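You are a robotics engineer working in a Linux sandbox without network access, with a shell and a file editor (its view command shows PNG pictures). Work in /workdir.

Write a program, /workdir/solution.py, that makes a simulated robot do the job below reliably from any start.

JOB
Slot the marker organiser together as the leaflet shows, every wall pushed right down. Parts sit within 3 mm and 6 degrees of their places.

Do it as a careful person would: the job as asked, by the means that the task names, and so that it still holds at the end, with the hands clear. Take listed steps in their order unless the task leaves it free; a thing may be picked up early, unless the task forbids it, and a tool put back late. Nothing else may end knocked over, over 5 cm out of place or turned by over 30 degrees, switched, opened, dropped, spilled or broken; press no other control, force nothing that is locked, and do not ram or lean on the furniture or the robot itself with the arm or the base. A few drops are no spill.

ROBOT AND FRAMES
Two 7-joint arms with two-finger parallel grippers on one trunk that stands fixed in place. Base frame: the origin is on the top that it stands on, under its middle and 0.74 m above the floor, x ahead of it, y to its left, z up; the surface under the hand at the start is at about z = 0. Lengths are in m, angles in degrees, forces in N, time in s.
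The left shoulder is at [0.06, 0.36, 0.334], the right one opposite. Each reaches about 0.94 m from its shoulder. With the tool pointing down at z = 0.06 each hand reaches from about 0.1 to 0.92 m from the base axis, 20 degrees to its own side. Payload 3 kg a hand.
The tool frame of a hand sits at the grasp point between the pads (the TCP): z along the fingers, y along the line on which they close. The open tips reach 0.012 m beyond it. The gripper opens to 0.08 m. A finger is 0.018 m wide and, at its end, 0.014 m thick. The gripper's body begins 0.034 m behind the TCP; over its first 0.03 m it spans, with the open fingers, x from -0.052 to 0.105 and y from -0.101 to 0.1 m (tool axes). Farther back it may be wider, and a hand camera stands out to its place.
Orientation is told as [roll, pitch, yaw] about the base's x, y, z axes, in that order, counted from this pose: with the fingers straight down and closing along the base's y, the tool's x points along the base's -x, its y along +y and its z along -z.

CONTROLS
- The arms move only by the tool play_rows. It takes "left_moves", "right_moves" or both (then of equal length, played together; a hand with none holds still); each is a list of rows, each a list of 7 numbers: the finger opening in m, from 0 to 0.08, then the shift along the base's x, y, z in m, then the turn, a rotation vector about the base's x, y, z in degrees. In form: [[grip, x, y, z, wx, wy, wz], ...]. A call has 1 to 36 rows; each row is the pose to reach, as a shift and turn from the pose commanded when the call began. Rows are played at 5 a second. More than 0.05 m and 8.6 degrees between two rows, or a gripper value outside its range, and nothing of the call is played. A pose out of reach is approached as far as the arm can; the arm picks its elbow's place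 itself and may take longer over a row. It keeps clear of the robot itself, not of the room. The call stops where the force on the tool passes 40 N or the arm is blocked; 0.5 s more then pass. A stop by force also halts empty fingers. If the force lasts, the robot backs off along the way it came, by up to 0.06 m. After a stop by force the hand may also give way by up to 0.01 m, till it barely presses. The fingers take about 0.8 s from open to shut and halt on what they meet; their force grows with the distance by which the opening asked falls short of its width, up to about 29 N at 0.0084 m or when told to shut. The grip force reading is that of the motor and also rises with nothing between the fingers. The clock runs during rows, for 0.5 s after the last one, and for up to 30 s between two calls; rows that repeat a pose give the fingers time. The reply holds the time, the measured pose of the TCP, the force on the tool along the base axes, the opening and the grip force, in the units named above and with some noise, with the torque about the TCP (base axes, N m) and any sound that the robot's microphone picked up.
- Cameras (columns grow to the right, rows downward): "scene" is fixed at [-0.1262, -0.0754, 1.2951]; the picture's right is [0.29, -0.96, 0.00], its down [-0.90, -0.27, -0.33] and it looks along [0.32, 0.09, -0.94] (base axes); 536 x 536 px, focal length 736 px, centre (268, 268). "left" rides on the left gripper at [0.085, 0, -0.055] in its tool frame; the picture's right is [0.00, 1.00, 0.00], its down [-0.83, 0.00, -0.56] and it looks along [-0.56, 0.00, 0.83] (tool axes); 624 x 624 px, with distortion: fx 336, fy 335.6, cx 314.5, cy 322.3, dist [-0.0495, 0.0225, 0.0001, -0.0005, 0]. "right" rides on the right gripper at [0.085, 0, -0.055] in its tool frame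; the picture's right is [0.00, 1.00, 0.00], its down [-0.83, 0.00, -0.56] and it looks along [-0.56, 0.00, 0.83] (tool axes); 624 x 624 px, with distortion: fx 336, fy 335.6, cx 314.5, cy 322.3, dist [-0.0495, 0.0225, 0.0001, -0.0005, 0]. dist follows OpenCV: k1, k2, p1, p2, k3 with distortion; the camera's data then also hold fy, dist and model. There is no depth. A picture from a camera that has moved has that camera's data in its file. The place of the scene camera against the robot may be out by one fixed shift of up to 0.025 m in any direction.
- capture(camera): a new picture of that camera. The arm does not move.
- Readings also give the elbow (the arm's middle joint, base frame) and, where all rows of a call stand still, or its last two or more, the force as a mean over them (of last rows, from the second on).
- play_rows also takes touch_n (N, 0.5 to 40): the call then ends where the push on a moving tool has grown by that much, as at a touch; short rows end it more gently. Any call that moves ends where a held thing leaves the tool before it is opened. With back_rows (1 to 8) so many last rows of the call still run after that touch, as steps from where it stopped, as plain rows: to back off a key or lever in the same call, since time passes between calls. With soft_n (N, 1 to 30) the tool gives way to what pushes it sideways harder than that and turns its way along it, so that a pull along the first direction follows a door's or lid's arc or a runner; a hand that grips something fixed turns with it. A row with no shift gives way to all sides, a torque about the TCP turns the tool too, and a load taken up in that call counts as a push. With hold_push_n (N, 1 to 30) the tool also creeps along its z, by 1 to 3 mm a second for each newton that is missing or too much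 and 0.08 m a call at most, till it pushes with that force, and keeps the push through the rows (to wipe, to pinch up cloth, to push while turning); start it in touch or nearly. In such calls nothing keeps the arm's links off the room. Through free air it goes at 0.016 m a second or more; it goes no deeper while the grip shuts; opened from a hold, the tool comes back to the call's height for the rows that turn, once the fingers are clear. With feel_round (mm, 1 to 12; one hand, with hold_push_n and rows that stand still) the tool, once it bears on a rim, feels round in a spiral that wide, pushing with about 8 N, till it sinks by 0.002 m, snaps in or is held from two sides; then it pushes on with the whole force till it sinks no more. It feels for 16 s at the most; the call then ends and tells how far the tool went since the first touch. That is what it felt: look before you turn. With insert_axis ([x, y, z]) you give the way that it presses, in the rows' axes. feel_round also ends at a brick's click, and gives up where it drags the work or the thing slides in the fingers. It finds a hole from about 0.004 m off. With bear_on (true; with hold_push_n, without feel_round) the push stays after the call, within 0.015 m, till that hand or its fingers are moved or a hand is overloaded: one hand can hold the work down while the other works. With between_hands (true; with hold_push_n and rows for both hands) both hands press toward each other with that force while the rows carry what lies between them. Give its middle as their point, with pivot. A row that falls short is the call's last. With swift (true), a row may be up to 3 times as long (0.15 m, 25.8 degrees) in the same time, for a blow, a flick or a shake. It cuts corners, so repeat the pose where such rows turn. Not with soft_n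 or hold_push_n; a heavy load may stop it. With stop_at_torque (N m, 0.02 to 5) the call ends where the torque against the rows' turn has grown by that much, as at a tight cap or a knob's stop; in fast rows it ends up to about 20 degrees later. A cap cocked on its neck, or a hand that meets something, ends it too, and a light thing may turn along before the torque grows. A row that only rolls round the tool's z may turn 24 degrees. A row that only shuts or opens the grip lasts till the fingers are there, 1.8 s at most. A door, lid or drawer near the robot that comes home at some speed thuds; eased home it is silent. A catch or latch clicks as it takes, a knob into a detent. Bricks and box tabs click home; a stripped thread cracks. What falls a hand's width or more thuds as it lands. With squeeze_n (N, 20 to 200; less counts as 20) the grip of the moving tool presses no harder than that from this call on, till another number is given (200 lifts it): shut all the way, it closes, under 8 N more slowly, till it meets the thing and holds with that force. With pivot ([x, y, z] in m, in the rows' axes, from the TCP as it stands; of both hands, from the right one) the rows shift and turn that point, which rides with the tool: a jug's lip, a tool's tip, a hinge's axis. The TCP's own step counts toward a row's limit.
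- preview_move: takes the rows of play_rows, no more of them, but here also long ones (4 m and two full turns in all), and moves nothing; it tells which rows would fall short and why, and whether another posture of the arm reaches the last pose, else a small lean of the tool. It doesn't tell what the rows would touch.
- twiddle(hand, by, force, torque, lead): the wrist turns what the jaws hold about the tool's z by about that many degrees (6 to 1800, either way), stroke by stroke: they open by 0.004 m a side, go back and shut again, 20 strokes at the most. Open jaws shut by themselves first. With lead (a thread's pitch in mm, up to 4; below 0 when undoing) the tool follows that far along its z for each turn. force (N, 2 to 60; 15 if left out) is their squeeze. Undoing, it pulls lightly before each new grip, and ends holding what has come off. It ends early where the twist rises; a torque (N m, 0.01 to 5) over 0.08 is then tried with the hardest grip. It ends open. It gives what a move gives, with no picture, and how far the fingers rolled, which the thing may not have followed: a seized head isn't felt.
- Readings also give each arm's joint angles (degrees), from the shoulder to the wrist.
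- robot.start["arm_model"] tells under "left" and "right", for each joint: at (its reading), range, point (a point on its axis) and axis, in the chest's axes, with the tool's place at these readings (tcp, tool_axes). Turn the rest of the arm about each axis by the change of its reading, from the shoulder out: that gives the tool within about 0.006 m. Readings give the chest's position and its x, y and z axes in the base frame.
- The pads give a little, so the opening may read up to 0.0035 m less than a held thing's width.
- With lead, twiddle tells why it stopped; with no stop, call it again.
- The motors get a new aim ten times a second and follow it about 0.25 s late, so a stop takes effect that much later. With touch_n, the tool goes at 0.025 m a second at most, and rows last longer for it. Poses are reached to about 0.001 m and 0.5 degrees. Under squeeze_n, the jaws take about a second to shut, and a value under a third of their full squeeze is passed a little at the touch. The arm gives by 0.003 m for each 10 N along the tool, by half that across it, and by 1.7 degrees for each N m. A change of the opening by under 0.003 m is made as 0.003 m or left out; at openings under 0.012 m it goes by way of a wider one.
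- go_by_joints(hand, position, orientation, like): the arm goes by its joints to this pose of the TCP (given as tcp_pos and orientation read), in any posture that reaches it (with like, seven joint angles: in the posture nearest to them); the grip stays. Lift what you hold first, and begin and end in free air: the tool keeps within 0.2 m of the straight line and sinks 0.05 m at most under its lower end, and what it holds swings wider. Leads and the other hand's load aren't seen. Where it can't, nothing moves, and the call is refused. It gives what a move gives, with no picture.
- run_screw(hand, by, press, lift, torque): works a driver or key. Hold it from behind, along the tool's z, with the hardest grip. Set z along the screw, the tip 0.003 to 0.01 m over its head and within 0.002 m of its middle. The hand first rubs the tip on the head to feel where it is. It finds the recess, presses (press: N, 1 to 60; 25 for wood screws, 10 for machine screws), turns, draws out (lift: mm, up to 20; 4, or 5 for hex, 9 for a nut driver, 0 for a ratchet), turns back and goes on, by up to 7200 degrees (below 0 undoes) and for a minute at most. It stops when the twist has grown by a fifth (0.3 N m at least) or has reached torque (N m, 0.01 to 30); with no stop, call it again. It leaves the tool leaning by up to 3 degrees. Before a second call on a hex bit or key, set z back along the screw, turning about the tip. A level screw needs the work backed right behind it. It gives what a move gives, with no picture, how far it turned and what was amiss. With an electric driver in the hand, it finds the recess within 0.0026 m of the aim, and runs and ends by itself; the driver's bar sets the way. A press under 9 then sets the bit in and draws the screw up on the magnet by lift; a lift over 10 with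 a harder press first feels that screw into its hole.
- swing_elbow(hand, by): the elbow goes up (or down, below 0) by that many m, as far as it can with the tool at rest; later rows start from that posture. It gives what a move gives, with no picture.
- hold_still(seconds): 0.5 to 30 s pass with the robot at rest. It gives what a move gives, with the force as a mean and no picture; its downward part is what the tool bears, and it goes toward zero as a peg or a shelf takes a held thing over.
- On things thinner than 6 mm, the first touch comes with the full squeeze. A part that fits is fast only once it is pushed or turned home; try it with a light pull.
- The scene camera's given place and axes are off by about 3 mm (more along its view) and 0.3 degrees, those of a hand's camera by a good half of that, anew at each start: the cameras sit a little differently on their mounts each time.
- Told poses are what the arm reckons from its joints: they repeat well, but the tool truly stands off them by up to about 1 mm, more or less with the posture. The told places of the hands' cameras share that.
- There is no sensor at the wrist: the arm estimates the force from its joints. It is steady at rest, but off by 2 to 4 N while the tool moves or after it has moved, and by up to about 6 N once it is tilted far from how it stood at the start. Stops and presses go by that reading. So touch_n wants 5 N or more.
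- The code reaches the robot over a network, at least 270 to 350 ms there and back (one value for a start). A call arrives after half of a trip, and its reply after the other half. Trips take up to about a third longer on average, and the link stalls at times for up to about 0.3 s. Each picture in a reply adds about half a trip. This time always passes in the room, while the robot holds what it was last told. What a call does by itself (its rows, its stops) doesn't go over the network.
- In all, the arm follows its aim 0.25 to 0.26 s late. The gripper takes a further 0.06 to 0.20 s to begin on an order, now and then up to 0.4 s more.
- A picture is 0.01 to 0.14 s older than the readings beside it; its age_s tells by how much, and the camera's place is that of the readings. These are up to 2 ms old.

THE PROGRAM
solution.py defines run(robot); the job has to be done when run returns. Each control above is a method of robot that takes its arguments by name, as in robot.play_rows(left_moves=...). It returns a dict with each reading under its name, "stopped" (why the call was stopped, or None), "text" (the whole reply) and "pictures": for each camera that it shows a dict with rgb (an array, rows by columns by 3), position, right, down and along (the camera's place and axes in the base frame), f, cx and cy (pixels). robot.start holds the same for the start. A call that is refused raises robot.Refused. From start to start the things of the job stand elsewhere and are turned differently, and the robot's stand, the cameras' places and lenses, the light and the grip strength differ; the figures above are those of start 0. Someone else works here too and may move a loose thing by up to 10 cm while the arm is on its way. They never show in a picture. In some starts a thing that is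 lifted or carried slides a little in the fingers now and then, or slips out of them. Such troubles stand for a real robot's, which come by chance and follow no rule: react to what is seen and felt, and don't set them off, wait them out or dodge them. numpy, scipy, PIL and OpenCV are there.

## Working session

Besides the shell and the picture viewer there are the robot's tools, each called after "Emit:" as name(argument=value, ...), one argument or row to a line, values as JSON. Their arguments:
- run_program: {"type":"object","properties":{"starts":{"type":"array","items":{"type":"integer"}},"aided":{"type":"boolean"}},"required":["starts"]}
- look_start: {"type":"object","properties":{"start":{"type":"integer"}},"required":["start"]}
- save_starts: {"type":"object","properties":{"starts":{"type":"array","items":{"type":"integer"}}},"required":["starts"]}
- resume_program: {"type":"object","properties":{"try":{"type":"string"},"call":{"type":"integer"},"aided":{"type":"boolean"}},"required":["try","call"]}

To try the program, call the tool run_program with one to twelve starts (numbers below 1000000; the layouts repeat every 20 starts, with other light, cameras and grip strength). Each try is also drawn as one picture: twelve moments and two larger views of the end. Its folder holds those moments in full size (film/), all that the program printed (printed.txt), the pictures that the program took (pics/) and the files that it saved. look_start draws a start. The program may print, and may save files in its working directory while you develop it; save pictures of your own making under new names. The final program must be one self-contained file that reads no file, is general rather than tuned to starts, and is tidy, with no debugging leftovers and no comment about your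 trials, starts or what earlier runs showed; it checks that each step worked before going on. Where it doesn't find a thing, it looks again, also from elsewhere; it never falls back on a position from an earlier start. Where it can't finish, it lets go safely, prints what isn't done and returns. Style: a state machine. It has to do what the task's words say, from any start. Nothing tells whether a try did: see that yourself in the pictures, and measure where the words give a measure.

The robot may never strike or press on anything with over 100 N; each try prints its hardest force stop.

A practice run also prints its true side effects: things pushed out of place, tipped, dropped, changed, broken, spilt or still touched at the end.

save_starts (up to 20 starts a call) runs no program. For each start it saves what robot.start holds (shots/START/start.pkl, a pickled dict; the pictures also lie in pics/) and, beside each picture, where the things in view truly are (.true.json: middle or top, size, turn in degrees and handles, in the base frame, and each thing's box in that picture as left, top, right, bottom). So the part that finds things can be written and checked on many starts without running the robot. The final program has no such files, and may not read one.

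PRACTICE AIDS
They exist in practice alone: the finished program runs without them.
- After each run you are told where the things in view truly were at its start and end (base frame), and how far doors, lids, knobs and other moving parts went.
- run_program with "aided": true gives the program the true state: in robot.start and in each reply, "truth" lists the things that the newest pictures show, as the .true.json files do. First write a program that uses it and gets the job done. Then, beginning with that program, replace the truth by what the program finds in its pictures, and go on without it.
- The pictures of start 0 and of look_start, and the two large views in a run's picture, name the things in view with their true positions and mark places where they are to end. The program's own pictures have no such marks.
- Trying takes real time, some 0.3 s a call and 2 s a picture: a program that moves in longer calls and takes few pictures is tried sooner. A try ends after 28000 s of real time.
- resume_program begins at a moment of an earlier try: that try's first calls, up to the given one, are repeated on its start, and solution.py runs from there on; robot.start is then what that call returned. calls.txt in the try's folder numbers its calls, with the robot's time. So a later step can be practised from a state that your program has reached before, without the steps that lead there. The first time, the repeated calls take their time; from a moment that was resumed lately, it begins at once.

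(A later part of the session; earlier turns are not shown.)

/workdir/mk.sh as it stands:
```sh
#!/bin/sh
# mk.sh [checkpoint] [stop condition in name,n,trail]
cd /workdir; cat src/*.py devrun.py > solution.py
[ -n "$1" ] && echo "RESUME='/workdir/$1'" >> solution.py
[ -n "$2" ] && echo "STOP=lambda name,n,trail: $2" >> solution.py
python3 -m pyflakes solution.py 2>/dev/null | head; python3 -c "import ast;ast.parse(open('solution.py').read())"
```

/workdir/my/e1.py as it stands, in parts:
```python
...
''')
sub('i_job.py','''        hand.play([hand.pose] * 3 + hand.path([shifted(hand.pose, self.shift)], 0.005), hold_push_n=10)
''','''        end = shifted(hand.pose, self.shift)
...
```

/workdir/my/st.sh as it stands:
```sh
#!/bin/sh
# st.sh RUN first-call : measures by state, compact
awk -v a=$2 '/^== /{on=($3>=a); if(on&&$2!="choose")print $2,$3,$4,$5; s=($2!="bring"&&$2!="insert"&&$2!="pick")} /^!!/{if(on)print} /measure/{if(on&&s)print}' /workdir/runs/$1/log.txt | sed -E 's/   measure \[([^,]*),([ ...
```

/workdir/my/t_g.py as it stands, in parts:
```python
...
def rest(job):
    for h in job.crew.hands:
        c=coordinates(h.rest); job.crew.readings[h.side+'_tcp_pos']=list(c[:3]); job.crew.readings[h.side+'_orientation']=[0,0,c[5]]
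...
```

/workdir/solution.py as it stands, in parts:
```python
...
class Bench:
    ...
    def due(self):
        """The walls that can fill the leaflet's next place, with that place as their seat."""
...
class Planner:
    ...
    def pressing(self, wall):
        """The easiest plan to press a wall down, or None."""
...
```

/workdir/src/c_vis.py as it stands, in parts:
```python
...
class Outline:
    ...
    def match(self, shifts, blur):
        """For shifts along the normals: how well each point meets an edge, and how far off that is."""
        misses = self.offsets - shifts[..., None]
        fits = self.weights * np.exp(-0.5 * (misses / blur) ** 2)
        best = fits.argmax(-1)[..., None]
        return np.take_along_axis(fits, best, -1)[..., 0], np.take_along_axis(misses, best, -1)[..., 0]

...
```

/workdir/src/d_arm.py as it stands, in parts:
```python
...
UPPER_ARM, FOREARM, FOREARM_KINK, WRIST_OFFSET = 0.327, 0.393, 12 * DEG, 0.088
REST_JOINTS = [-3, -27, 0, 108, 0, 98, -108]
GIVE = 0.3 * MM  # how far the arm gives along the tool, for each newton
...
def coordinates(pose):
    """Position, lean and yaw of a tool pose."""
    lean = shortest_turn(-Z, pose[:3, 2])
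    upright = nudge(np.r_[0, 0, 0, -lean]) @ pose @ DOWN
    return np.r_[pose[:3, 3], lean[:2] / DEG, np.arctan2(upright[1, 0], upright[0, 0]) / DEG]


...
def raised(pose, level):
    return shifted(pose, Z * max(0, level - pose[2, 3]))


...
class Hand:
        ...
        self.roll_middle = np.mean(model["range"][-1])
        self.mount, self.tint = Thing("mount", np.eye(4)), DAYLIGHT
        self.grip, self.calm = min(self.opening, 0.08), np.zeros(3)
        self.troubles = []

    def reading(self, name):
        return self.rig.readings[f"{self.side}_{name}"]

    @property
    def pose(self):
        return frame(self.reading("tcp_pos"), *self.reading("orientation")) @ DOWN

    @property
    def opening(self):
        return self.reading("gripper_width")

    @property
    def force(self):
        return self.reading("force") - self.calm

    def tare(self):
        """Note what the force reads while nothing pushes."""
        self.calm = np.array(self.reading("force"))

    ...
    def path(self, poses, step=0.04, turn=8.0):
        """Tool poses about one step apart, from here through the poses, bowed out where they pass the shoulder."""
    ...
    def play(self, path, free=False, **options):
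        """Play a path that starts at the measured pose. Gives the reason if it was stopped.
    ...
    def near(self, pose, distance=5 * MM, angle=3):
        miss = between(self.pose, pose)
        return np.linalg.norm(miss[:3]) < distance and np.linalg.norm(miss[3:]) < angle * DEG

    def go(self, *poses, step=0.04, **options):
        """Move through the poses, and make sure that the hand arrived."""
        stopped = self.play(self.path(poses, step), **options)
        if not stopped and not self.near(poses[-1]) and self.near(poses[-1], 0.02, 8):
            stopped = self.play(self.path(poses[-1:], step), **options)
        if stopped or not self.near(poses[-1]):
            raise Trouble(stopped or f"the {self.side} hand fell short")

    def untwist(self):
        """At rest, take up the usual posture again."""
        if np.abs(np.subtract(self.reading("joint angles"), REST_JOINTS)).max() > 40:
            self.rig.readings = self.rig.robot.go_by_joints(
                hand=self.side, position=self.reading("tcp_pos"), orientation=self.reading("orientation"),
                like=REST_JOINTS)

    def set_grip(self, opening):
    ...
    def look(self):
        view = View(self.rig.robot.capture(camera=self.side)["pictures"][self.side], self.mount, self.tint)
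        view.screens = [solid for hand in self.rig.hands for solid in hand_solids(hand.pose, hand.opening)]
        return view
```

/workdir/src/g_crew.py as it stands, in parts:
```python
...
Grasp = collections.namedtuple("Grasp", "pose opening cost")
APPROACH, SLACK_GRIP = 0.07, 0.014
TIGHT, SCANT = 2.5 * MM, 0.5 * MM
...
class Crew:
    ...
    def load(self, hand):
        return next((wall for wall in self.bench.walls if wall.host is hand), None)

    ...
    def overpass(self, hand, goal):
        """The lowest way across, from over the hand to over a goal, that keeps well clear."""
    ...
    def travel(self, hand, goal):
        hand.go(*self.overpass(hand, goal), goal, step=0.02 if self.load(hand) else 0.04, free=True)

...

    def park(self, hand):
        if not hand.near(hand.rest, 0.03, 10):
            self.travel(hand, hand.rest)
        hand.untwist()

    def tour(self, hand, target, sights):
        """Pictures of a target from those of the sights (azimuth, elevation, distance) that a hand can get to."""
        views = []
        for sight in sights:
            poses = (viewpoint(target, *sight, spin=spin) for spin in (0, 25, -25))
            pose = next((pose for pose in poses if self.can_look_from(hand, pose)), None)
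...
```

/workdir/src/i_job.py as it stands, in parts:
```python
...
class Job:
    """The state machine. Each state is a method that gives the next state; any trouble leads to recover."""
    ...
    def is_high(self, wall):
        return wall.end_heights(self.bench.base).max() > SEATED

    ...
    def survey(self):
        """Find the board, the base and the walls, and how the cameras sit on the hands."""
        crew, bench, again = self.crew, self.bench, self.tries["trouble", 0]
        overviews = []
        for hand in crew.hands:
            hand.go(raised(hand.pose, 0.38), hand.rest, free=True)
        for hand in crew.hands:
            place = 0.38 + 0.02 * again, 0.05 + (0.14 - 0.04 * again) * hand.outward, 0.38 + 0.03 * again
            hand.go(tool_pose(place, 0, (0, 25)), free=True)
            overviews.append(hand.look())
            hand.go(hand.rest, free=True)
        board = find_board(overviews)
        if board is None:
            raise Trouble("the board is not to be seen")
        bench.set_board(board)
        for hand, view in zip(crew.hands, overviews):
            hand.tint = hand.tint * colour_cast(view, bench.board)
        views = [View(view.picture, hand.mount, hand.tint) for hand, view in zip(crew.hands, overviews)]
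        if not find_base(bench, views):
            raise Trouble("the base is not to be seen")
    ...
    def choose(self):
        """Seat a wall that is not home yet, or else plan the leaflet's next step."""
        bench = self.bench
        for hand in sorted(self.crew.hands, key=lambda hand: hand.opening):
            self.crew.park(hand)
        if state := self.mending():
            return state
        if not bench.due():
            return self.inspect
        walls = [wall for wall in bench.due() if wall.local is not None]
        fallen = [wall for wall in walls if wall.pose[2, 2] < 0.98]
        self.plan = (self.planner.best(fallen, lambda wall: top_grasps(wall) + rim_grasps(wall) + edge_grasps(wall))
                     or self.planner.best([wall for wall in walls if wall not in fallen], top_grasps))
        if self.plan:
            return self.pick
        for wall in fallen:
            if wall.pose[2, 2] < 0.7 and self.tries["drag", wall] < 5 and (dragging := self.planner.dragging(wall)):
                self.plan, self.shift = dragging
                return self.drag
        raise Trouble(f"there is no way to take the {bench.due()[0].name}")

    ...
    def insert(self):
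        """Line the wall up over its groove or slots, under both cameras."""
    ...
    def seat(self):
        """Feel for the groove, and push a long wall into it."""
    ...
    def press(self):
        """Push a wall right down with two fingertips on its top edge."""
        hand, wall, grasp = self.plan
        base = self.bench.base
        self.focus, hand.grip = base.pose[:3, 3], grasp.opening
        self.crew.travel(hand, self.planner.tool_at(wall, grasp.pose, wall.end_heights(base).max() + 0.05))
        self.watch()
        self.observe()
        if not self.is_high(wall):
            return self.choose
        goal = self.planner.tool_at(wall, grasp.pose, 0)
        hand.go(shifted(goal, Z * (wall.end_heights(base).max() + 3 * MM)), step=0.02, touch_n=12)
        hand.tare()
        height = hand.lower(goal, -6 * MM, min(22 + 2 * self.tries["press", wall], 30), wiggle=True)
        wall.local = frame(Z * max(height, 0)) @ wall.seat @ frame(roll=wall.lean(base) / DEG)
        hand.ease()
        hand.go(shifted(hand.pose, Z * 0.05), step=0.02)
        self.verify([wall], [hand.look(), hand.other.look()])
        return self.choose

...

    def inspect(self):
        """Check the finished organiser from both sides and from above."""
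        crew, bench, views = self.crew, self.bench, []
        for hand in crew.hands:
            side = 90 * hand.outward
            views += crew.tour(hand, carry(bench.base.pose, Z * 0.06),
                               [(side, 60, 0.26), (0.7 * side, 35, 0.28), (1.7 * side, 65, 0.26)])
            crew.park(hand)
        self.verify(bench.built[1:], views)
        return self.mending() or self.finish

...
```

```bash
cd /workdir; cat > my/elb.py <<'E'
import glob,re,collections,numpy as np,sys
from scipy.spatial.transform import Rotation as R
def elbow(j,s):
    M=R.from_euler('ZYZ',[-j[0],j[1],-j[2]],degrees=True); return M.apply([0.0825,0,0.316])+[0.06,0.36*s,0.334]
print(elbow([-106.8,48,140.5],1),elbow([-88.8,-36.4,146.7],1))
rows=[]
for f in sorted(sum((glob.glob(f'runs/{p}*/log.txt') for p in sys.argv[1:]),[])):
    st=''
    for l in open(f):
        if l.startswith('=='): st=l.split()[1]
        m=re.match(r'(\d+) ([lr]) (\S+) t=\S+ (\[.*?\]) (\[.*?\]) F.* w \S+ (\[.*?\])',l)
        if m:
            j=eval(m[6]); s=1 if m[2]=='l' else -1
            if s<0: j=[-j[0],j[1],-j[2]]+j[3:]
            rows.append((round(elbow(j,s)[1]*s,3),f[5:-8],m[1],m[2],st,m[4],m[5],m[6]))
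rows.sort(reverse=True)
for r in rows[:16]: print(*r)
print(np.histogram([r[0] for r in rows],np.arange(0.36,0.6,0.02)))
E
python3 my/elb.py 038 039 04
```

```text
[0.05467396 0.55920013 0.59275315] [0.100195   0.11608362 0.54742777]
0.544 038_start47 368 r hand_over [0.3928, -0.1959, 0.4477] [-18.2, -10.3, 141.7] [-122, 49, 150, 144, -8, 67, -103]
0.537 043_start49 819 l choose [0.4504, 0.4203, 0.5794] [-0.2, -0.1, -99.9] [63, -43, -42, 106, -28, 107, -79]
0.532 043_start15 63 r survey [0.4499, -0.4194, 0.5801] [0.2, -0.3, 100.0] [62, -42, -42, 106, -27, 106, -80]
0.532 038_start47 414 l look_again [0.3609, 0.2514, 0.435] [-0.2, 5.8, -95.5] [56, -48, -24, 141, -22, 88, -54]
0.529 043_start33 699 r hand_over [0.3056, -0.0627, 0.3373] [-51.9, 19.1, 165.0] [91, -45, -22, 171, 75, -21, -193]
0.525 041_start19 605 l choose [0.4499, 0.4201, 0.5804] [-0.1, 0.2, -100.3] [59, -41, -41, 106, -27, 106, -81]
0.524 043_start33 700 r hand_over [0.3052, -0.063, 0.3374] [-52.0, 19.0, 164.9] [83, -44, -17, 173, 66, -16, -183]
0.524 041_start10 701 l choose [0.4504, 0.4202, 0.5796] [-0.1, 0.2, -99.9] [59, -41, -40, 106, -26, 105, -82]
0.523 043_start32 58 r survey [0.4502, -0.4205, 0.5795] [-0.1, -0.2, 99.9] [58, -41, -40, 107, -26, 105, -82]
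0.519 038_start47 319 r look_again [0.4491, -0.4198, 0.5797] [0.1, -0.2, 100.3] [58, -40, -40, 107, -26, 105, -82]
0.518 041_start10 140 r look_again [0.4497, -0.4207, 0.5809] [0.0, -0.2, 100.1] [56, -40, -40, 106, -25, 105, -83]
0.517 041_start10 730 r inspect [0.3545, -0.2042, 0.4304] [-1.8, -3.0, 66.2] [53, -47, -18, 144, -14, 78, -24]
0.515 041_start19 603 l choose [0.3562, 0.2004, 0.3768] [-0.2, 0.3, -50.4] [56, -44, -23, 148, -16, 74, -7]
0.514 041_start10 699 l choose [0.3573, 0.2, 0.3762] [0.3, 0.1, -49.9] [56, -44, -22, 148, -16, 74, -6]
0.512 040_start23 622 l choose [0.4499, 0.4197, 0.5793] [0.3, 0.2, -100.3] [55, -39, -39, 107, -24, 104, -84]
0.509 040_start23 980 l choose [0.3903, 0.2333, 0.3981] [-0.1, -0.2, -53.1] [54, -42, -27, 143, -18, 76, -15]
(array([626, 635, 817, 319, 165,  72,  34,  16,   8,   1,   0]), array([0.36, 0.38, 0.4 , 0.42, 0.44, 0.46, 0.48, 0.5 , 0.52, 0.54, 0.56,
       0.58]))
```

```bash
cd /workdir; cat > my/zs.py <<'E'
import glob,pickle,sys
for r in sys.argv[1:]:
    last=None; print(r)
    for f in sorted(glob.glob(f'runs/{r}/p[0-9]*.pkl'),key=lambda f:int(f.split('/p')[-1][:-4])):
        t=pickle.load(open(f,'rb'))['truth'] or []
        if last is None and t: print(t[0]); last=''
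        c=sorted((round(x['middle'][1]*1000),round(x['middle'][2]*1000,1)) for x in t if 'cross' in x['name'] and 0.065<x['middle'][2]<0.1)
        s=' '.join(f'{a}:{b}' for a,b in c)
        if c and s!=last: print(' ',f.split('/')[-1][1:-4],s); last=s
E
python3 my/zs.py 041_start10 041_start19 | cut -c1-400 | head -70; sh my/st.sh 041_start10 1 60 | tail -40 | tr '\n' ' ' | cut -c1-1500
```

```text
041_start10
{'name': 'yellow long wall', 'centre': [0.311, 0.272, 0.034], 'size': [0.17, 0.004, 0.049], 'yaw': -90.0, 'tilt': 0, 'foot_top_z': [0.009, 0.058]}
pick 63 right blue bring 70 insert 74 seat 84 : 264.9 49.8   pick 106 right red bring 112   !! stopped in row 5 (right hand): the held thing left the to recover 113   look_again 114   pick 142 right red bring 149 insert 153 seat 162 : 264.5 49. pick 184 right orange bring 192 insert 196 seat 205 : 265.2  press 227 : 264.3 49.4 b-0.2 r0.1 o0.2 : 264.5 49.3 b-0.2 r0 pick 253 right yellow bring 260 insert 264 seat 273 : 264.1  pick 295 right cross bring 302 insert 306 enter 315 steady 3 pick 374 left cross bring 382 insert 385 enter 393 thread 40 pick 438 left cross bring 444 insert 447 enter 457 thread 46 pick 515 left blue seat 526 straighten 526 : 265.1 51.5 r0.0 press 541 : 265.2 50.1 b-0.6 r-0.2 o-0.2 y-0.4 c0.5 c0.9 c-0 pick 567 left cross bring 574 insert 578 enter 586 thread 59 pick 638 left cross bring 644 insert 648 enter 656 thread 66 inspect 704 : 264.3 51.3 b-0.3 r-0.4 o-0.1 y-0.3 c0.3 c-0.3  finish 733   Traceback (most recent call last):
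  File "/workdir/my/zs.py", line 7, in <module>
    c=sorted((round(x['middle'][1]*1000),round(x['middle'][2]*1000,1)) for x in t if 'cross' in x['name'] and 0.065<x['middle'][2]<0.1)
  File "/workdir/my/zs.py", line 7, in <genexpr>
    c=sorted((round(x['middle'][1]*1000),round(x['middle'][2]*1000,1)) for x in t if 'cross' in x['name'] and 0.065<x['middle'][2]<0.1)
                                                                                                                    ~^^^^^^^^^^
KeyError: 'middle'
```

```bash
cd /workdir; cat > my/zs.py <<'E'
import glob,pickle,sys
for r in sys.argv[1:]:
    last=''; print(r)
    for f in sorted(glob.glob(f'runs/{r}/p[0-9]*.pkl'),key=lambda f:int(f.split('/p')[-1][:-4])):
        t=pickle.load(open(f,'rb'))['truth'] or []
        c=sorted((round(x['centre'][1]*1000),[round(v*1000) for v in x['foot_top_z']],x['tilt']) for x in t if 'cross' in x['name'] and 0.065<x['centre'][2]<0.085)
        s=' '.join(f'{a}:{b[0]}-{b[1]}/{c}' for a,b,c in c)
        if c and s!=last: print(' ',f.split('/')[-1][1:-4],s); last=s
E
python3 my/zs.py 041_start10 041_start19 041_start16 | cut -c1-200 | head -90; grep -h measure runs/041_start1[069]/log.txt | grep -E 'c\[.*c\[.*c\[.*c\[.*c\[' | sed -E 's/.* y\[[^]]*\]//' | cut -c1-220
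```

```text
041_start10
  367 49:29-117/0
  431 49:29-119/1 85:29-118/1
  447 49:29-118/1 85:29-117/1
  508 15:29-116/0 51:29-116/0 87:29-116/0
  531 15:29-116/0 50:29-120/1 87:29-120/1
  535 15:29-116/0 50:29-119/1 87:29-119/1
  560 15:29-116/0 51:29-120/1 87:29-116/0
  631 15:29-116/0 51:29-118/1 87:29-117/0 123:29-116/0
  697 -21:29-116/0 15:29-116/0 51:29-118/1 87:29-117/0 123:29-116/0
041_start19
  319 49:29-116/0
  378 49:29-118/1 85:29-118/1
  394 49:29-117/1 85:30-117/0
  443 14:29-116/0 49:29-116/0 85:29-118/1
  503 13:29-116/0 49:29-116/0 85:29-118/1
  533 14:30-117/0 50:29-117/0 86:30-118/0 122:29-116/0
  601 -21:29-116/0 14:29-117/0 50:29-116/0 86:29-118/1 122:29-117/0
041_start16
  312 0:29-116/0
  328 1:29-117/0
  334 0:29-116/0
  405 1:29-116/0 37:29-116/0
  471 -35:29-116/0 1:29-116/0 37:29-116/0
  543 -35:29-116/0 1:29-116/0 37:29-116/0 73:29-116/0
  605 -71:29-116/0 -35:29-116/0 1:29-116/0 37:29-116/0 73:29-116/0
 c[0.1,-0.0,0.2,0.0,0.1,-0.0] c[0.0,-0.1,-0.3,0.0,-0.1,0.0] c[0.0,-0.0,-0.0,0.0,0.0,-0.0] c[0.0,0.1,-0.8,-0.0,-0.0,-0.0] c[-0.0,-0.0,-0.5,0.1,0.0,0.0] sup 0.67
 c[0.1,-0.1,0.3,-0.0,0.2,0.0] c[0.1,0.0,-0.3,0.0,-0.2,-0.0] c[0.1,0.1,-0.5,0.0,-0.1,-0.1] c[0.1,0.1,-0.7,0.0,-0.1,-0.0] c[0.2,-0.0,-0.5,0.0,-0.1,-0.0] sup 0.7
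 c[0.0,0.0,-0.9,0.0,0.1,-0.1] c[0.0,-0.0,-0.4,-0.0,-0.0,0.0] c[-0.0,-0.0,-0.2,0.0,-0.0,0.0] c[-0.1,-0.0,-0.2,0.0,-0.1,0.0] c[-0.0,-0.0,-0.5,-0.0,-0.0,0.0] sup 0.7
 c[0.1,0.1,-0.5,0.0,-0.0,-0.1] c[0.1,-0.1,-0.5,0.0,-0.0,0.0] c[0.0,0.1,-0.4,0.1,-0.1,-0.1] c[0.0,0.1,-0.4,0.0,-0.1,-0.1] c[0.1,-0.1,-0.6,-0.0,-0.0,0.0] sup 0.69
 c[-0.0,0.0,-0.3,-0.0,-0.0,0.0] c[-0.0,-0.0,0.0,-0.0,-0.2,0.0] c[0.0,0.1,-0.7,-0.0,0.0,-0.0] c[-0.0,0.0,0.1,-0.0,-0.0,0.0] c[0.0,-0.0,-0.3,0.0,-0.0,0.0] sup 0.64
 c[0.2,0.1,-0.6,-0.0,-0.0,-0.0] c[0.1,-0.0,0.3,0.1,-0.3,-0.0] c[0.0,0.1,-0.7,-0.0,-0.1,-0.0] c[0.2,0.1,-0.5,-0.1,-0.0,0.1] c[0.1,-0.0,-0.3,0.1,-0.1,-0.0] sup 0.68
```

```bash
cd /workdir; python3 - <<'E'
import sys; sys.path.insert(0,'/workdir/my'); from ed import *
sub('d_arm.py','''        """At rest, take up the usual posture again."""
        if np.abs(np.subtract(self.reading("joint angles"), REST_JOINTS)).max() > 40:
            self.rig.readings = self.rig.robot.go_by_joints(
                hand=self.side, position=self.reading("tcp_pos"), orientation=self.reading("orientation"),
                like=REST_JOINTS)
''','''        """From free air, go to rest in the usual posture if the arm is far from that."""
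        if np.abs(np.subtract(self.reading("joint angles"), REST_JOINTS)).max() > 40:
            *position, _, _, yaw = map(float, coordinates(self.rest))
            with contextlib.suppress(self.rig.robot.Refused):
                self.rig.readings = self.rig.robot.go_by_joints(
                    hand=self.side, position=position, orientation=[0, 0, yaw], like=REST_JOINTS)
''')
sub('d_arm.py','''    def tare(self):''','''    @property
    def is_wound(self):
        """Whether the upper arm has rolled so far that the elbow may swing out on the way to rest."""
        return abs(self.reading("joint angles")[2]) > 70

    def tare(self):''')
sub('g_crew.py','''    def park(self, hand):
        if not hand.near(hand.rest, 0.03, 10):
            self.travel(hand, hand.rest)
        hand.untwist()
''','''    def park(self, hand):
        """Bring a hand to rest in short stages, so that its elbow stays in."""
        if hand.is_wound:
            hand.play(hand.path([raised(hand.pose, HEADROOM)]))
            if hand.pose[2, 3] > HEADROOM - 0.04:
                hand.untwist()
        if not hand.near(hand.rest, 0.03, 10):
            hand.go(*self.overpass(hand, hand.rest), hand.rest, step=0.02, free=True)
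        hand.untwist()
''')
sub('g_crew.py','APPROACH, SLACK_GRIP = 0.07, 0.014','APPROACH, SLACK_GRIP, HEADROOM = 0.07, 0.014, 0.38')
sub('i_job.py','''            hand.go(raised(hand.pose, 0.38), hand.rest, free=True)
''','''            hand.go(raised(hand.pose, HEADROOM))
            crew.park(hand)
''')
sub('i_job.py','''            overviews.append(hand.look())
            hand.go(hand.rest, free=True)
''','''            overviews.append(hand.look())
            crew.park(hand)
''')
sub('i_job.py','''        if not bench.due():
            return self.inspect
''','''        if not bench.due():
            return self.firm_up
''')
sub('i_job.py','''        if not self.is_high(wall):
            return self.choose
        goal =''','''        if self.bench.due() and not self.is_high(wall):
            return self.choose
        goal =''')
sub('i_job.py','''    def inspect(self):''','''    def firm_up(self):
        """A cross wall may lift the earlier ones a little as it goes in, so each is pressed once more at the end."""
        for wall in sorted(self.bench.cross_walls, key=lambda wall: -abs(wall.seat[1, 3])):
            self.tries["firm up", wall] += 1
            if self.tries["firm up", wall] == 1 and (plan := self.planner.pressing(wall)):
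                self.plan = plan
                return self.press
        return self.inspect

    def inspect(self):''')
E
cat src/*.py > solution.py; python3 my/lint.py; ls runs/041_start10 runs/041_start19 | grep -E 'inspect|choose' | tail -30 | tr '\n' ' '; ls runs/041_start10 | grep -E 'inspect|choose' | tail -3
cat src/*.py > solution.py; cat >> solution.py <<'E'

def run(robot):
    class R:
        start=dict(robot.start); Refused=robot.Refused
        def __getattr__(s,name):
            def call(**k):
                r=getattr(robot,name)(**k); h=k.get('hand') or [x[:-6] for x in k if x.endswith('_moves')][0]
                print(h[0],name,r['clock'],r[h+'_tcp_pos'],np.round(r[h+'_joint angles']).astype(int).tolist(),r[h+'_elbow'][1],r.get('stopped') or ''); return r
            return call
    import pickle
    if 'arm_model' not in R.start: R.start['arm_model']=pickle.load(open('/workdir/shots/0/start.pkl','rb'))['arm_model']
    job=Job(R())
    for h in job.crew.hands:
        if h.side in SIDES: print(h.pose[:3,3],h.reading('joint angles')); job.crew.park(h)
SIDES=['left']
E
ls shots | head -3
```

```text
long lines [] 1979
ck_062_choose.ck ck_099_choose.ck ck_141_choose.ck ck_177_choose.ck ck_219_choose.ck ck_245_choose.ck ck_287_choose.ck ck_368_choose.ck ck_432_choose.ck ck_509_choose.ck ck_536_choose.ck ck_561_choose.ck ck_632_choose.ck ck_698_choose.ck ck_704_inspect.ck ck_092_choose.ck ck_128_choose.ck ck_170_choose.ck ck_211_choose.ck ck_251_choose.ck ck_320_choose.ck ck_379_choose.ck ck_444_choose.ck ck_504_choose.ck ck_534_choose.ck ck_602_choose.ck ck_608_inspect.ck ck_632_choose.ck
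ck_698_choose.ck
ck_704_inspect.ck
0
1
10
```

Emit:
resume_program(
  try="runs/047_start109",
  call=40,
)

```text
start 109: the program ran to its end; ended at 90 s after 2 calls; force stops 0; side effects: none; picture: runs/053_start109/film.png
truly, at the start (base frame, m): yellow long wall middle [0.361, 0.172, 0.034], turned -90.0 degrees; orange long wall middle [0.237, 0.172, 0.041], turned -90.0 degrees; red long wall middle [0.423, 0.172, 0.048], turned -90.0 degrees; blue long wall middle [0.299, 0.172, 0.055], turned -90.0 degrees; sloping cross wall middle [0.315, -0.188, 0.052], turned 0.0 degrees; sloping cross wall middle [0.315, -0.228, 0.052], turned -180.0 degrees; sloping cross wall middle [0.315, -0.268, 0.052], turned 0.0 degrees; sloping cross wall middle [0.315, -0.308, 0.052], turned 0.0 degrees; sloping cross wall middle [0.315, -0.348, 0.052], turned -180.0 degrees; organiser leaflet middle [0.627, -0.059, 0.133], turned -90.0 degrees; organiser work board middle [0.355, -0.05, 0.012], turned -90.0 degrees; grooved organiser base middle [0.315, -0.05, 0.019], turned -90.0 degrees
truly, at the end (base frame, m): yellow long wall middle [0.361, 0.172, 0.034], turned -90.0 degrees; orange long wall middle [0.237, 0.172, 0.041], turned -90.0 degrees; red long wall middle [0.423, 0.172, 0.048], turned -90.0 degrees; blue long wall middle [0.299, 0.172, 0.055], turned -90.0 degrees; sloping cross wall middle [0.315, -0.188, 0.052], turned 0.0 degrees; sloping cross wall middle [0.315, -0.228, 0.052], turned -180.0 degrees; sloping cross wall middle [0.315, -0.268, 0.052], turned 0.0 degrees; sloping cross wall middle [0.315, -0.308, 0.052], turned 0.0 degrees; sloping cross wall middle [0.315, -0.348, 0.052], turned -180.0 degrees
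[ 0.3324 -0.252   0.2895] [-98.5, -25.4, 160.4, 91.1, 12.2, 66.8, 58.4]
l play_rows 84.4 [0.3315, -0.2517, 0.3798] [-86, -26, 142, 81, 18, 80, 56] 0.16 
l go_by_joints 89.5 [0.4499, 0.4205, 0.5801] [-6, -26, -2, 108, -1, 98, -108] 0.3549
```

Emit:
resume_program(
  try="runs/048_start109",
  call=40,
)

```text
start 109: the program ran to its end; ended at 94 s after 5 calls; force stops 0; side effects: none; picture: runs/054_start109/film.png
truly, at the start (base frame, m): yellow long wall middle [0.361, 0.172, 0.034], turned -90.0 degrees; orange long wall middle [0.237, 0.172, 0.041], turned -90.0 degrees; red long wall middle [0.423, 0.172, 0.048], turned -90.0 degrees; blue long wall middle [0.299, 0.172, 0.055], turned -90.0 degrees; sloping cross wall middle [0.315, -0.188, 0.052], turned 0.0 degrees; sloping cross wall middle [0.315, -0.228, 0.052], turned -180.0 degrees; sloping cross wall middle [0.315, -0.268, 0.052], turned 0.0 degrees; sloping cross wall middle [0.315, -0.308, 0.052], turned 0.0 degrees; sloping cross wall middle [0.315, -0.348, 0.052], turned -180.0 degrees; organiser leaflet middle [0.627, -0.059, 0.133], turned -90.0 degrees; organiser work board middle [0.355, -0.05, 0.012], turned -90.0 degrees; grooved organiser base middle [0.315, -0.05, 0.019], turned -90.0 degrees
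truly, at the end (base frame, m): yellow long wall middle [0.361, 0.172, 0.034], turned -90.0 degrees; orange long wall middle [0.237, 0.172, 0.041], turned -90.0 degrees; red long wall middle [0.423, 0.172, 0.048], turned -90.0 degrees; blue long wall middle [0.299, 0.172, 0.055], turned -90.0 degrees; sloping cross wall middle [0.315, -0.188, 0.052], turned 0.0 degrees; sloping cross wall middle [0.315, -0.228, 0.052], turned -180.0 degrees; sloping cross wall middle [0.315, -0.268, 0.052], turned 0.0 degrees; sloping cross wall middle [0.315, -0.308, 0.052], turned 0.0 degrees; sloping cross wall middle [0.315, -0.348, 0.052], turned -180.0 degrees
[ 0.3318 -0.2526  0.2896] [48.8, 25.4, 19.9, 91.1, -6.2, 66.2, 69.6]
l play_rows 84.4 [0.3602, -0.0924, 0.358] [36, -1, 19, 116, 3, 67, 31] 0.296 
l play_rows 87.2 [0.3913, 0.0845, 0.4352] [32, -23, 6, 127, 3, 77, -13] 0.377 
l play_rows 90.1 [0.4218, 0.2611, 0.5111] [30, -33, -10, 123, -5, 89, -55] 0.4229 
l play_rows 92.9 [0.4502, 0.4199, 0.5798] [32, -30, -27, 108, -14, 100, -94] 0.4438 
l swing_elbow 94.3 [0.4503, 0.4199, 0.5798] [21, -28, -21, 108, -10, 99, -99] 0.417
```

Emit:
resume_program(
  try="runs/048_start109",
  call=25,
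)

```text
start 109: the program ran to its end; ended at 65 s after 2 calls; force stops 0; side effects: none; picture: runs/055_start109/film.png
truly, at the start (base frame, m): yellow long wall middle [0.361, 0.172, 0.034], turned -90.0 degrees; orange long wall middle [0.237, 0.172, 0.041], turned -90.0 degrees; red long wall middle [0.423, 0.172, 0.048], turned -90.0 degrees; blue long wall middle [0.299, 0.172, 0.055], turned -90.0 degrees; sloping cross wall middle [0.315, -0.188, 0.052], turned 0.0 degrees; sloping cross wall middle [0.315, -0.228, 0.052], turned -180.0 degrees; sloping cross wall middle [0.315, -0.268, 0.052], turned 0.0 degrees; sloping cross wall middle [0.315, -0.308, 0.052], turned 0.0 degrees; sloping cross wall middle [0.315, -0.348, 0.052], turned -180.0 degrees; organiser leaflet middle [0.627, -0.059, 0.133], turned -90.0 degrees; organiser work board middle [0.355, -0.05, 0.012], turned -90.0 degrees; grooved organiser base middle [0.315, -0.05, 0.019], turned -90.0 degrees
truly, at the end (base frame, m): yellow long wall middle [0.361, 0.172, 0.034], turned -90.0 degrees; orange long wall middle [0.237, 0.172, 0.041], turned -90.0 degrees; red long wall middle [0.423, 0.172, 0.048], turned -90.0 degrees; blue long wall middle [0.299, 0.172, 0.055], turned -90.0 degrees; sloping cross wall middle [0.315, -0.188, 0.052], turned 0.0 degrees; sloping cross wall middle [0.315, -0.228, 0.052], turned -180.0 degrees; sloping cross wall middle [0.315, -0.268, 0.052], turned 0.0 degrees; sloping cross wall middle [0.315, -0.308, 0.052], turned 0.0 degrees; sloping cross wall middle [0.315, -0.348, 0.052], turned -180.0 degrees
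[ 0.2906 -0.0512  0.1994] [-31.9, 11.0, 93.9, 140.8, -28.4, 43.1, -164.1]
l play_rows 60.1 [0.2912, -0.051, 0.3802] [-52, 29, 125, 127, -33, 75, -162] 0.4081 
l go_by_joints 64.7 [0.4501, 0.4203, 0.5799] [-6, -26, -2, 108, -1, 97, -108] 0.356
```

```bash
cd /workdir; echo "SIDES=['right']" >> solution.py
```

```text
(no output)
```

Emit:
resume_program(
  try="runs/038_start47",
  call=367,
)

```text
start 47: the program ran to its end; ended at 819 s after 2 calls; force stops 0; side effects: long wall yellow is still touched; picture: runs/056_start47/film.png
truly, at the start (base frame, m): yellow long wall middle [0.361, 0.322, 0.034], turned -90.0 degrees; orange long wall middle [0.237, 0.322, 0.041], turned -90.0 degrees; red long wall middle [0.423, 0.322, 0.048], turned -90.0 degrees; blue long wall middle [0.299, 0.322, 0.055], turned -90.0 degrees; sloping cross wall middle [0.315, -0.038, 0.052], turned 0.0 degrees; sloping cross wall middle [0.315, -0.078, 0.052], turned -180.0 degrees; sloping cross wall middle [0.315, -0.118, 0.052], turned 0.0 degrees; sloping cross wall middle [0.315, -0.158, 0.052], turned 0.0 degrees; sloping cross wall middle [0.315, -0.198, 0.052], turned -180.0 degrees; organiser leaflet middle [0.637, 0.121, 0.133], turned -88.0 degrees; organiser work board middle [0.355, 0.1, 0.012], turned -90.0 degrees; grooved organiser base middle [0.315, 0.1, 0.019], turned -90.0 degrees
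truly, at the end (base frame, m): yellow long wall middle [0.33, 0.096, 0.234], turned -2.0 degrees; orange long wall middle [0.295, 0.101, 0.053], turned -90.0 degrees; red long wall middle [0.335, 0.101, 0.06], turned -90.0 degrees; blue long wall middle [0.375, 0.101, 0.067], turned -90.0 degrees; sloping cross wall middle [0.315, -0.038, 0.052], turned 0.0 degrees; sloping cross wall middle [0.315, -0.078, 0.052], turned 180.0 degrees; sloping cross wall middle [0.315, -0.118, 0.052], turned 0.0 degrees; sloping cross wall middle [0.315, -0.158, 0.052], turned 0.0 degrees; sloping cross wall middle [0.315, -0.198, 0.052], turned 180.0 degrees; grooved organiser base middle [0.315, 0.101, 0.019], turned -90.0 degrees; organiser work board middle [0.355, 0.1, 0.012], turned -90.0 degrees; organiser leaflet middle [0.637, 0.121, 0.133], turned -88.0 degrees
[0.3359 0.0268 0.3148] [-94.8, 24.7, 150.5, 156.8, 36.2, 9.1, -160.3]
r play_rows 812.8 [0.3356, 0.0274, 0.3802] [-101, 31, 154, 154, 16, 19, -142] -0.4671 
r go_by_joints 818.4 [0.4501, -0.4196, 0.5798] [-6, -26, -2, 108, -1, 98, -108] -0.356
```

```bash
cd /workdir; ./mk.sh runs/041_start10/ck_698_choose.ck ""; tail -1 solution.py
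```

```text
RESUME='/workdir/runs/041_start10/ck_698_choose.ck'
```

Emit:
resume_program(
  try="runs/041_start10",
  call=698,
  aided=true,
)

```text
start 10: the program ran to its end; ended at 1586 s after 160 calls; force stops 0; side effects: none; picture: runs/057_start10/film.png
truly, at the start (base frame, m): yellow long wall middle [0.311, 0.272, 0.034], turned -90.0 degrees; orange long wall middle [0.187, 0.272, 0.041], turned -90.0 degrees; red long wall middle [0.373, 0.272, 0.048], turned -90.0 degrees; blue long wall middle [0.249, 0.272, 0.055], turned -90.0 degrees; sloping cross wall middle [0.265, -0.088, 0.052], turned 0.0 degrees; sloping cross wall middle [0.265, -0.128, 0.052], turned -180.0 degrees; sloping cross wall middle [0.265, -0.168, 0.052], turned 0.0 degrees; sloping cross wall middle [0.265, -0.208, 0.052], turned 0.0 degrees; sloping cross wall middle [0.265, -0.248, 0.052], turned -180.0 degrees; organiser leaflet middle [0.577, 0.033, 0.133], turned -90.0 degrees; organiser work board middle [0.305, 0.05, 0.012], turned -90.0 degrees; grooved organiser base middle [0.265, 0.05, 0.019], turned -90.0 degrees
truly, at the end (base frame, m): yellow long wall middle [0.205, 0.052, 0.046], turned -91.0 degrees; orange long wall middle [0.245, 0.051, 0.053], turned -91.0 degrees; red long wall middle [0.285, 0.051, 0.06], turned -91.0 degrees; blue long wall middle [0.325, 0.05, 0.067], turned -91.0 degrees; sloping cross wall middle [0.266, 0.051, 0.072], turned -1.0 degrees; sloping cross wall middle [0.266, 0.123, 0.073], turned -1.0 degrees; sloping cross wall middle [0.266, 0.087, 0.073], turned -1.0 degrees; sloping cross wall middle [0.265, 0.015, 0.073], turned -1.0 degrees; sloping cross wall middle [0.265, -0.021,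 0.073], turned 0.0 degrees
 firm_up press-Rc firm_up press-Lc firm_up press-Rc firm_up press-Rc firm_up press-Rc firm_up inspect finish
```

```bash
cd /workdir; python3 my/zs.py 057_start10; grep -vE 'cap|cpu|preview' runs/057_start10/log.txt | sed -E 's/ M \[[^]]*\]//; s/ b\[.* y\[[^]]*\]//' | cut -c1-190 | sed -n 1,62p; python3 my/elb.py 057 | head -5
```

```text
057_start10
  715 -21:29-116/0 15:29-116/0 51:29-118/1 87:29-117/0 123:29-116/0
  749 -21:29-116/0 15:29-116/0 51:30-118/1 87:29-117/0 123:29-116/0
  772 -21:29-116/0 15:29-116/0 51:30-118/1 87:29-116/0 123:29-116/0
  820 -21:29-116/0 15:29-116/0 51:29-116/0 87:29-116/0 123:29-117/0
== choose 698
699 l 12 t=1254.4 [0.3283, 0.1314, 0.3128] [0.3, 0.0, -34.7] F [-0.6, -0.5, 0.3] w 0.0141 [56, -35, -15, 154, -10, 61, 14]  
700 l swing_elbow t=1255.6 [0.3284, 0.1311, 0.3128] [0.2, 0.1, -34.7] F [-0.6, -0.6, 0.3] w 0.0141 [56, -35, -15, 154, -10, 61, 14]  
701 l 11 t=1258.6 [0.3922, 0.2827, 0.4528] [-0.2, -0.2, -69.1] F [-1.2, -1.3, -0.4] w 0.0141 [57, -48, -30, 136, -22, 88, -33]  
702 l swing_elbow t=1260.2 [0.3921, 0.2823, 0.4526] [-0.1, -0.1, -68.9] F [-1.5, -0.3, -0.6] w 0.0141 [33, -41, -15, 137, -10, 83, -46]  
703 l 11 t=1263.3 [0.4505, 0.4203, 0.5801] [0.2, -0.2, -99.8] F [-0.3, -2.1, 1.0] w 0.0141 [39, -33, -32, 108, -16, 100, -91]  
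704 l swing_elbow t=1265.1 [0.4505, 0.4201, 0.5801] [0.2, -0.2, -99.8] F [-0.5, -1.0, 1.0] w 0.0141 [4, -26, -9, 108, -4, 98, -104]  
705 r 12 t=1268.4 [0.3862, -0.3008, 0.409] [1.8, -20.1, 104.6] F [0.7, 2.1, -0.8] w 0.0797 [4, -38, -4, 143, 17, 82, -107]  
706 r 12 t=1271.6 [0.4502, -0.4198, 0.5799] [-0.3, -0.1, 100.2] F [0.1, -1.0, -0.3] w 0.0797 [-1, -26, -6, 108, -2, 97, -106]  
== firm_up 706
== press 707
708 r 10 t=1275.2 [0.3554, -0.148, 0.366] [-9.6, 1.2, 94.5] F [3.1, -1.0, -1.8] w 0.0694 [10, -44, 26, 152, 14, 61, -71]  
709 r swing_elbow t=1276.7 [0.3554, -0.1483, 0.3665] [-9.6, 0.9, 94.6] F [3.4, -1.0, -2.9] w 0.0694 [27, -40, 10, 152, 1, 60, -60]  
710 r 10 t=1279.6 [0.2606, 0.1234, 0.1524] [-19.1, 0.0, 89.1] F [3.0, -2.3, 0.4] w 0.0694 [26, 16, 44, 133, -50, 39, 20]  
711 r swing_elbow t=1281.2 [0.2605, 0.1234, 0.1529] [-19.1, 0.0, 89.1] F [3.0, -2.5, -0.6] w 0.0694 [45, 13, 25, 134, -43, 35, 16]  
713 l 12 t=1285.8 [0.3238, 0.2841, 0.2385] [-0.2, -39.5, -110.0] F [0.0, -2.7, 0.3] w 0.0797 [15, -34, -22, 167, 27, 64, -128]  
714 l swing_elbow t=1287.2 [0.3241, 0.2844, 0.2388] [0.0, -40.1, -110.2] F [-0.3, -3.8, 0.4] w 0.0797 [6, -32, -12, 166, 33, 67, -132]  
   measure [264.6,50.5,9.2,-0.0,0.0,-0.6] c[0.0,-0.0,0.1,-0.1,0.0,0.0] c[0.1,0.0,-0.4,-0.0,-0.1,0.0] c[0.1,0.1,-0.7,-0.0,-0.0,-0.0] c[0.0,-0.0,0.1,0.0,0.0,0.0] c[0.0,-0.0,-0.2,0.0,-0.0,-0.0]
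717 r 3 t=1292.7 [0.2616, 0.1231, 0.1055] [-18.6, -0.1, 89.4] F [2.6, -1.4, -0.8] w 0.0694 [47, 19, 21, 133, -51, 32, 22]  
718 r 10 t=1295.6 [0.2618, 0.1231, 0.1027] [-19.0, -0.2, 89.4] F [2.4, -0.5, 3.5] w 0.0698 [47, 20, 21, 133, -52, 32, 23]  
719 r 10 t=1298.5 [0.2614, 0.1227, 0.1023] [-19.3, 0.0, 89.4] F [0.3, -3.0, 11.6] w 0.0694 [48, 20, 21, 133, -52, 32, 24]  
720 r 10 t=1301.3 [0.2614, 0.1228, 0.1022] [-19.3, 0.0, 89.4] F [-0.1, -5.7, 19.6] w 0.0694 [48, 20, 21, 133, -52, 32, 24]  
721 r 10 t=1304.2 [0.2611, 0.123, 0.1022] [-19.3, 0.0, 89.4] F [-0.9, -6.8, 21.2] w 0.0701 [48, 20, 21, 133, -52, 32, 24]  
722 r 1 t=1305.2 [0.2613, 0.1227, 0.1028] [-18.6, 0.1, 89.5] F [1.5, -0.7, 3.5] w 0.0694 [47, 20, 21, 133, -51, 32, 22]  
723 r 3 t=1306.8 [0.2616, 0.1211, 0.1506] [-18.1, 0.2, 89.4] F [1.5, -0.8, 1.2] w 0.0694 [44, 13, 25, 135, -42, 35, 14]  
   measure [264.8,50.5,9.2,-0.0,-0.0,-0.7] c[0.0,0.0,0.1,-0.1,0.0,0.0] c[0.1,0.0,-0.4,-0.0,-0.1,0.0] c[0.0,0.1,-0.9,-0.1,-0.1,0.0] c[-0.0,-0.0,0.1,0.0,0.0,0.0] c[0.0,-0.0,-0.2,0.1,0.0,-0.0] 
== choose 725
726 r 10 t=1312.7 [0.3082, -0.0134, 0.2737] [-13.7, 0.4, 92.0] F [3.6, -2.5, 0.5] w 0.0694 [41, -21, 17, 152, -9, 41, -29]  
727 r 10 t=1315.5 [0.3614, -0.1647, 0.3874] [-8.5, 0.6, 94.9] F [1.5, -0.4, 1.3] w 0.0694 [39, -41, -3, 150, -8, 64, -56]  
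728 r 9 t=1318.2 [0.4086, -0.2996, 0.4896] [-4.1, 0.4, 97.9] F [1.5, 0.1, 0.5] w 0.0694 [34, -42, -16, 132, -12, 84, -76]  
729 r swing_elbow t=1319.6 [0.4085, -0.2994, 0.4895] [-4.1, 0.5, 97.8] F [1.3, 0.0, 0.1] w 0.0694 [24, -40, -10, 133, -8, 83, -81]  
730 r 9 t=1322.2 [0.4507, -0.4198, 0.5807] [-0.2, 0.0, 100.0] F [1.1, -0.4, -0.5] w 0.0694 [23, -29, -22, 108, -10, 99, -98]  
731 r swing_elbow t=1323.7 [0.4505, -0.4195, 0.5806] [-0.2, 0.0, 100.0] F [1.8, -0.6, 0.6] w 0.0694 [4, -26, -9, 108, -4, 98, -104]  
732 l 11 t=1326.9 [0.387, 0.3516, 0.4093] [-1.8, -19.6, -104.9] F [0.5, -1.0, -0.9] w 0.0797 [-2, -37, -6, 142, 14, 84, -114]  
733 l 11 t=1329.9 [0.4499, 0.4198, 0.58] [-0.2, 0.3, -99.8] F [0.3, 0.0, -1.1] w 0.0797 [-6, -26, -2, 108, -1, 98, -108]  
== firm_up 733
== press 734
735 l 10 t=1333.4 [0.3488, 0.187, 0.3531] [10.1, 1.1, -94.8] F [-0.8, 0.2, 1.5] w 0.0698 [6, -50, 25, 157, 16, 61, -78]  
736 l swing_elbow t=1334.8 [0.3495, 0.1864, 0.3538] [10.1, 0.8, -94.9] F [-1.4, -0.8, 0.3] w 0.0698 [20, -46, 12, 158, 4, 59, -67]  
737 l 9 t=1337.5 [0.2598, -0.0214, 0.1529] [19.1, 0.0, -90.7] F [-1.1, 0.8, 0.5] w 0.0698 [-13, -9, 79, 155, -24, 21, -2]  
739 r 7 t=1340.3 [0.3798, -0.2897, 0.3935] [1.7, -21.9, 105.1] F [2.8, 0.0, 1.5] w 0.0797 [10, -39, -8, 146, 17, 79, -105]  
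740 r 6 t=1342.3 [0.322, -0.1822, 0.2385] [0.1, -39.9, 110.2] F [1.1, 1.0, 1.0] w 0.0797 [24, -31, -8, 167, 45, 56, -123]  
   measure [264.0,51.7,9.3,0.0,-0.0,-0.8] c[0.0,-0.1,0.3,-0.0,0.0,0.1] c[0.0,-0.0,-0.0,-0.0,0.0,0.0] c[-0.0,0.0,0.1,-0.0,-0.0,-0.0] c[-0.0,0.0,-0.9,0.0,-0.1,-0.0] c[0.1,0.0,-0.6,0.1,-0.1,-0.
743 l 3 t=1348.0 [0.2593, -0.0196, 0.1056] [19.1, 0.0, -90.7] F [-2.3, -0.3, 1.6] w 0.0698 [-49, -15, 116, 155, -20, 11, -3]  
744 l 10 t=1350.9 [0.259, -0.0209, 0.1024] [19.1, -0.4, -90.4] F [-3.5, 2.4, 6.3] w 0.0698 [-50, -16, 118, 155, -18, 10, -3]  
745 l 10 t=1353.8 [0.2586, -0.021, 0.102] [19.3, 0.1, -90.8] F [-6.6, 7.0, 23.4] w 0.0704 [-50, -16, 118, 155, -18, 11, -4]  
746 l 10 t=1356.7 [0.2587, -0.021, 0.102] [19.3, -0.1, -90.8] F [-4.4, 5.4, 26.1] w 0.0704 [-50, -16, 118, 155, -18, 11, -4]  
747 l 1 t=1357.8 [0.2591, -0.0191, 0.1049] [18.6, 0.2, -91.1] F [-1.4, 0.0, 0.2] w 0.0698 [-50, -15, 117, 155, -19, 12, -4]  
748 l 3 t=1359.2 [0.2594, -0.0189, 0.1551] [18.1, 0.0, -91.2] F [-0.1, -0.9, 0.7] w 0.0698 [-9, -10, 75, 155, -20, 21, -6]  
   measure [264.3,51.4,9.3,0.0,-0.0,-0.8] c[0.0,-0.1,0.1,-0.0,0.0,0.1] c[0.0,0.0,-0.0,0.0,0.0,-0.0] c[-0.0,0.0,0.1,-0.0,-0.0,-0.0] c[0.0,-0.1,-0.8,0.1,-0.1,-0.0] c[0.0,-0.0,-0.5,0.1,-0.1,-0.
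== choose 750
751 l 6 t=1364.3 [0.2587, -0.0188, 0.3801] [18.2, 0.0, -91.3] F [-1.0, 0.1, 0.4] w 0.0698 [26, -35, 38, 142, 6, 57, -34]  
752 l go_by_joints t=1367.1 [0.4496, 0.4206, 0.5799] [0.1, -0.1, -100.1] F [0.3, -0.5, 0.1] w 0.0698 [-6, -26, -2, 108, -1, 98, -108]  
753 r 12 t=1370.3 [0.3862, -0.3016, 0.4091] [1.8, -19.9, 104.8] F [1.0, -2.3, -0.4] w 0.0797 [10, -38, -8, 143, 14, 81, -105]  
754 r 12 t=1373.6 [0.4505, -0.4205, 0.5798] [-0.1, -0.2, 99.8] F [2.1, -0.6, 0.6] w 0.0797 [3, -26, -9, 108, -4, 98, -105]  
== firm_up 754
== press 755
756 r 10 t=1376.9 [0.3553, -0.1665, 0.3662] [-9.3, 0.8, 94.3] F [1.2, -2.8, -0.3] w 0.0694 [14, -44, 20, 153, 10, 61, -70]  
757 r swing_elbow t=1378.3 [0.3556, -0.1666, 0.3666] [-9.2, 0.6, 94.5] F [1.1, -1.9, 0.6] w 0.0694 [18, -43, 15, 153, 7, 61, -67]  
758 r 10 t=1381.4 [0.261, 0.0881, 0.1533] [-18.9, 0.1, 89.4] F [3.7, -2.4, -1.5] w 0.0694 [5, 16, 63, 139, -56, 39, 22]  
759 r swing_elbow t=1382.7 [0.261, 0.0879, 0.1536] [-18.9, 0.1, 89.5] F [4.2, -3.0, -2.1] w 0.0694 [14, 12, 54, 140, -51, 36, 19]  
761 l 7 t=1385.6 [0.3805, 0.3262, 0.3941] [-2.0, -21.9, -104.9] F [-0.4, -0.3, 0.0] w 0.0797 [-1, -38, -4, 145, 18, 83, -113]  
[0.05467396 0.55920013 0.59275315] [0.100195   0.11608362 0.54742777]
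0.539 057_start10 701 l choose [0.3922, 0.2827, 0.4528] [-0.2, -0.2, -69.1] [57, -48, -30, 136, -22, 88, -33]
0.516 057_start10 855 r inspect [0.3896, -0.2815, 0.4844] [-1.2, -1.4, 78.0] [50, -46, -24, 133, -17, 88, -46]
0.477 057_start10 839 l inspect [0.3904, 0.3126, 0.4849] [1.5, -1.5, -78.3] [35, -45, -18, 134, -12, 87, -56]
0.47 057_start10 854 r inspect [0.3156, -0.1126, 0.367] [-1.6, -4.4, 51.3] [51, -39, -6, 151, -6, 64, -2]
```

```bash
cd /workdir; python3 - <<'E'
import sys; sys.path.insert(0,'/workdir/my'); from ed import *
sub('d_arm.py','''        """Whether the upper arm has rolled so far that the elbow may swing out on the way to rest."""
        return abs(self.reading("joint angles")[2]) > 70
''','''        """Whether the shoulder has turned so far that the elbow would swing out on a straight way to rest."""
        swing, _, roll = self.reading("joint angles")[:3]
        return swing > 35 or abs(roll) > 70
''')
sub('d_arm.py','''        """From free air, go to rest in the usual posture if the arm is far from that."""
        if np.abs(np.subtract(self.reading("joint angles"), REST_JOINTS)).max() > 40:
''','''        """From free air, go to rest by the joints if the arm is far from its usual posture there."""
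        if self.is_wound or np.abs(np.subtract(self.reading("joint angles"), REST_JOINTS)).max() > 40:
''')
sub('d_arm.py','REST_JOINTS = [-3, -27, 0, 108, 0, 98, -108]','REST_JOINTS = [14, -27, -16, 108, -7, 98, -101]')
sub('g_crew.py','''        """Bring a hand to rest in short stages, so that its elbow stays in."""
        if hand.is_wound:
            hand.play(hand.path([raised(hand.pose, HEADROOM)]))
            if hand.pose[2, 3] > HEADROOM - 0.04:
                hand.untwist()
        if not hand.near(hand.rest, 0.03, 10):
            hand.go(*self.overpass(hand, hand.rest), hand.rest, step=0.02, free=True)
''','''        if hand.is_wound:
            if hand.pose[2, 3] < HEADROOM:
                hand.play(hand.path([raised(hand.pose, HEADROOM + 0.03)]))
            if hand.pose[2, 3] >= HEADROOM:
                hand.untwist()
        if not hand.near(hand.rest, 0.03, 10):
            self.travel(hand, hand.rest)
''')
sub('g_crew.py','HEADROOM = 0.07, 0.014, 0.38','HEADROOM = 0.07, 0.014, 0.27')
sub('i_job.py','hand.go(raised(hand.pose, HEADROOM))','hand.go(raised(hand.pose, 0.38))')
E
cat src/*.py > solution.py; python3 my/lint.py; ./mk.sh "" "trail.count('[')-trail.count('left the tool')>=4 or n>1600"
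```

```text
long lines [] 1980
```

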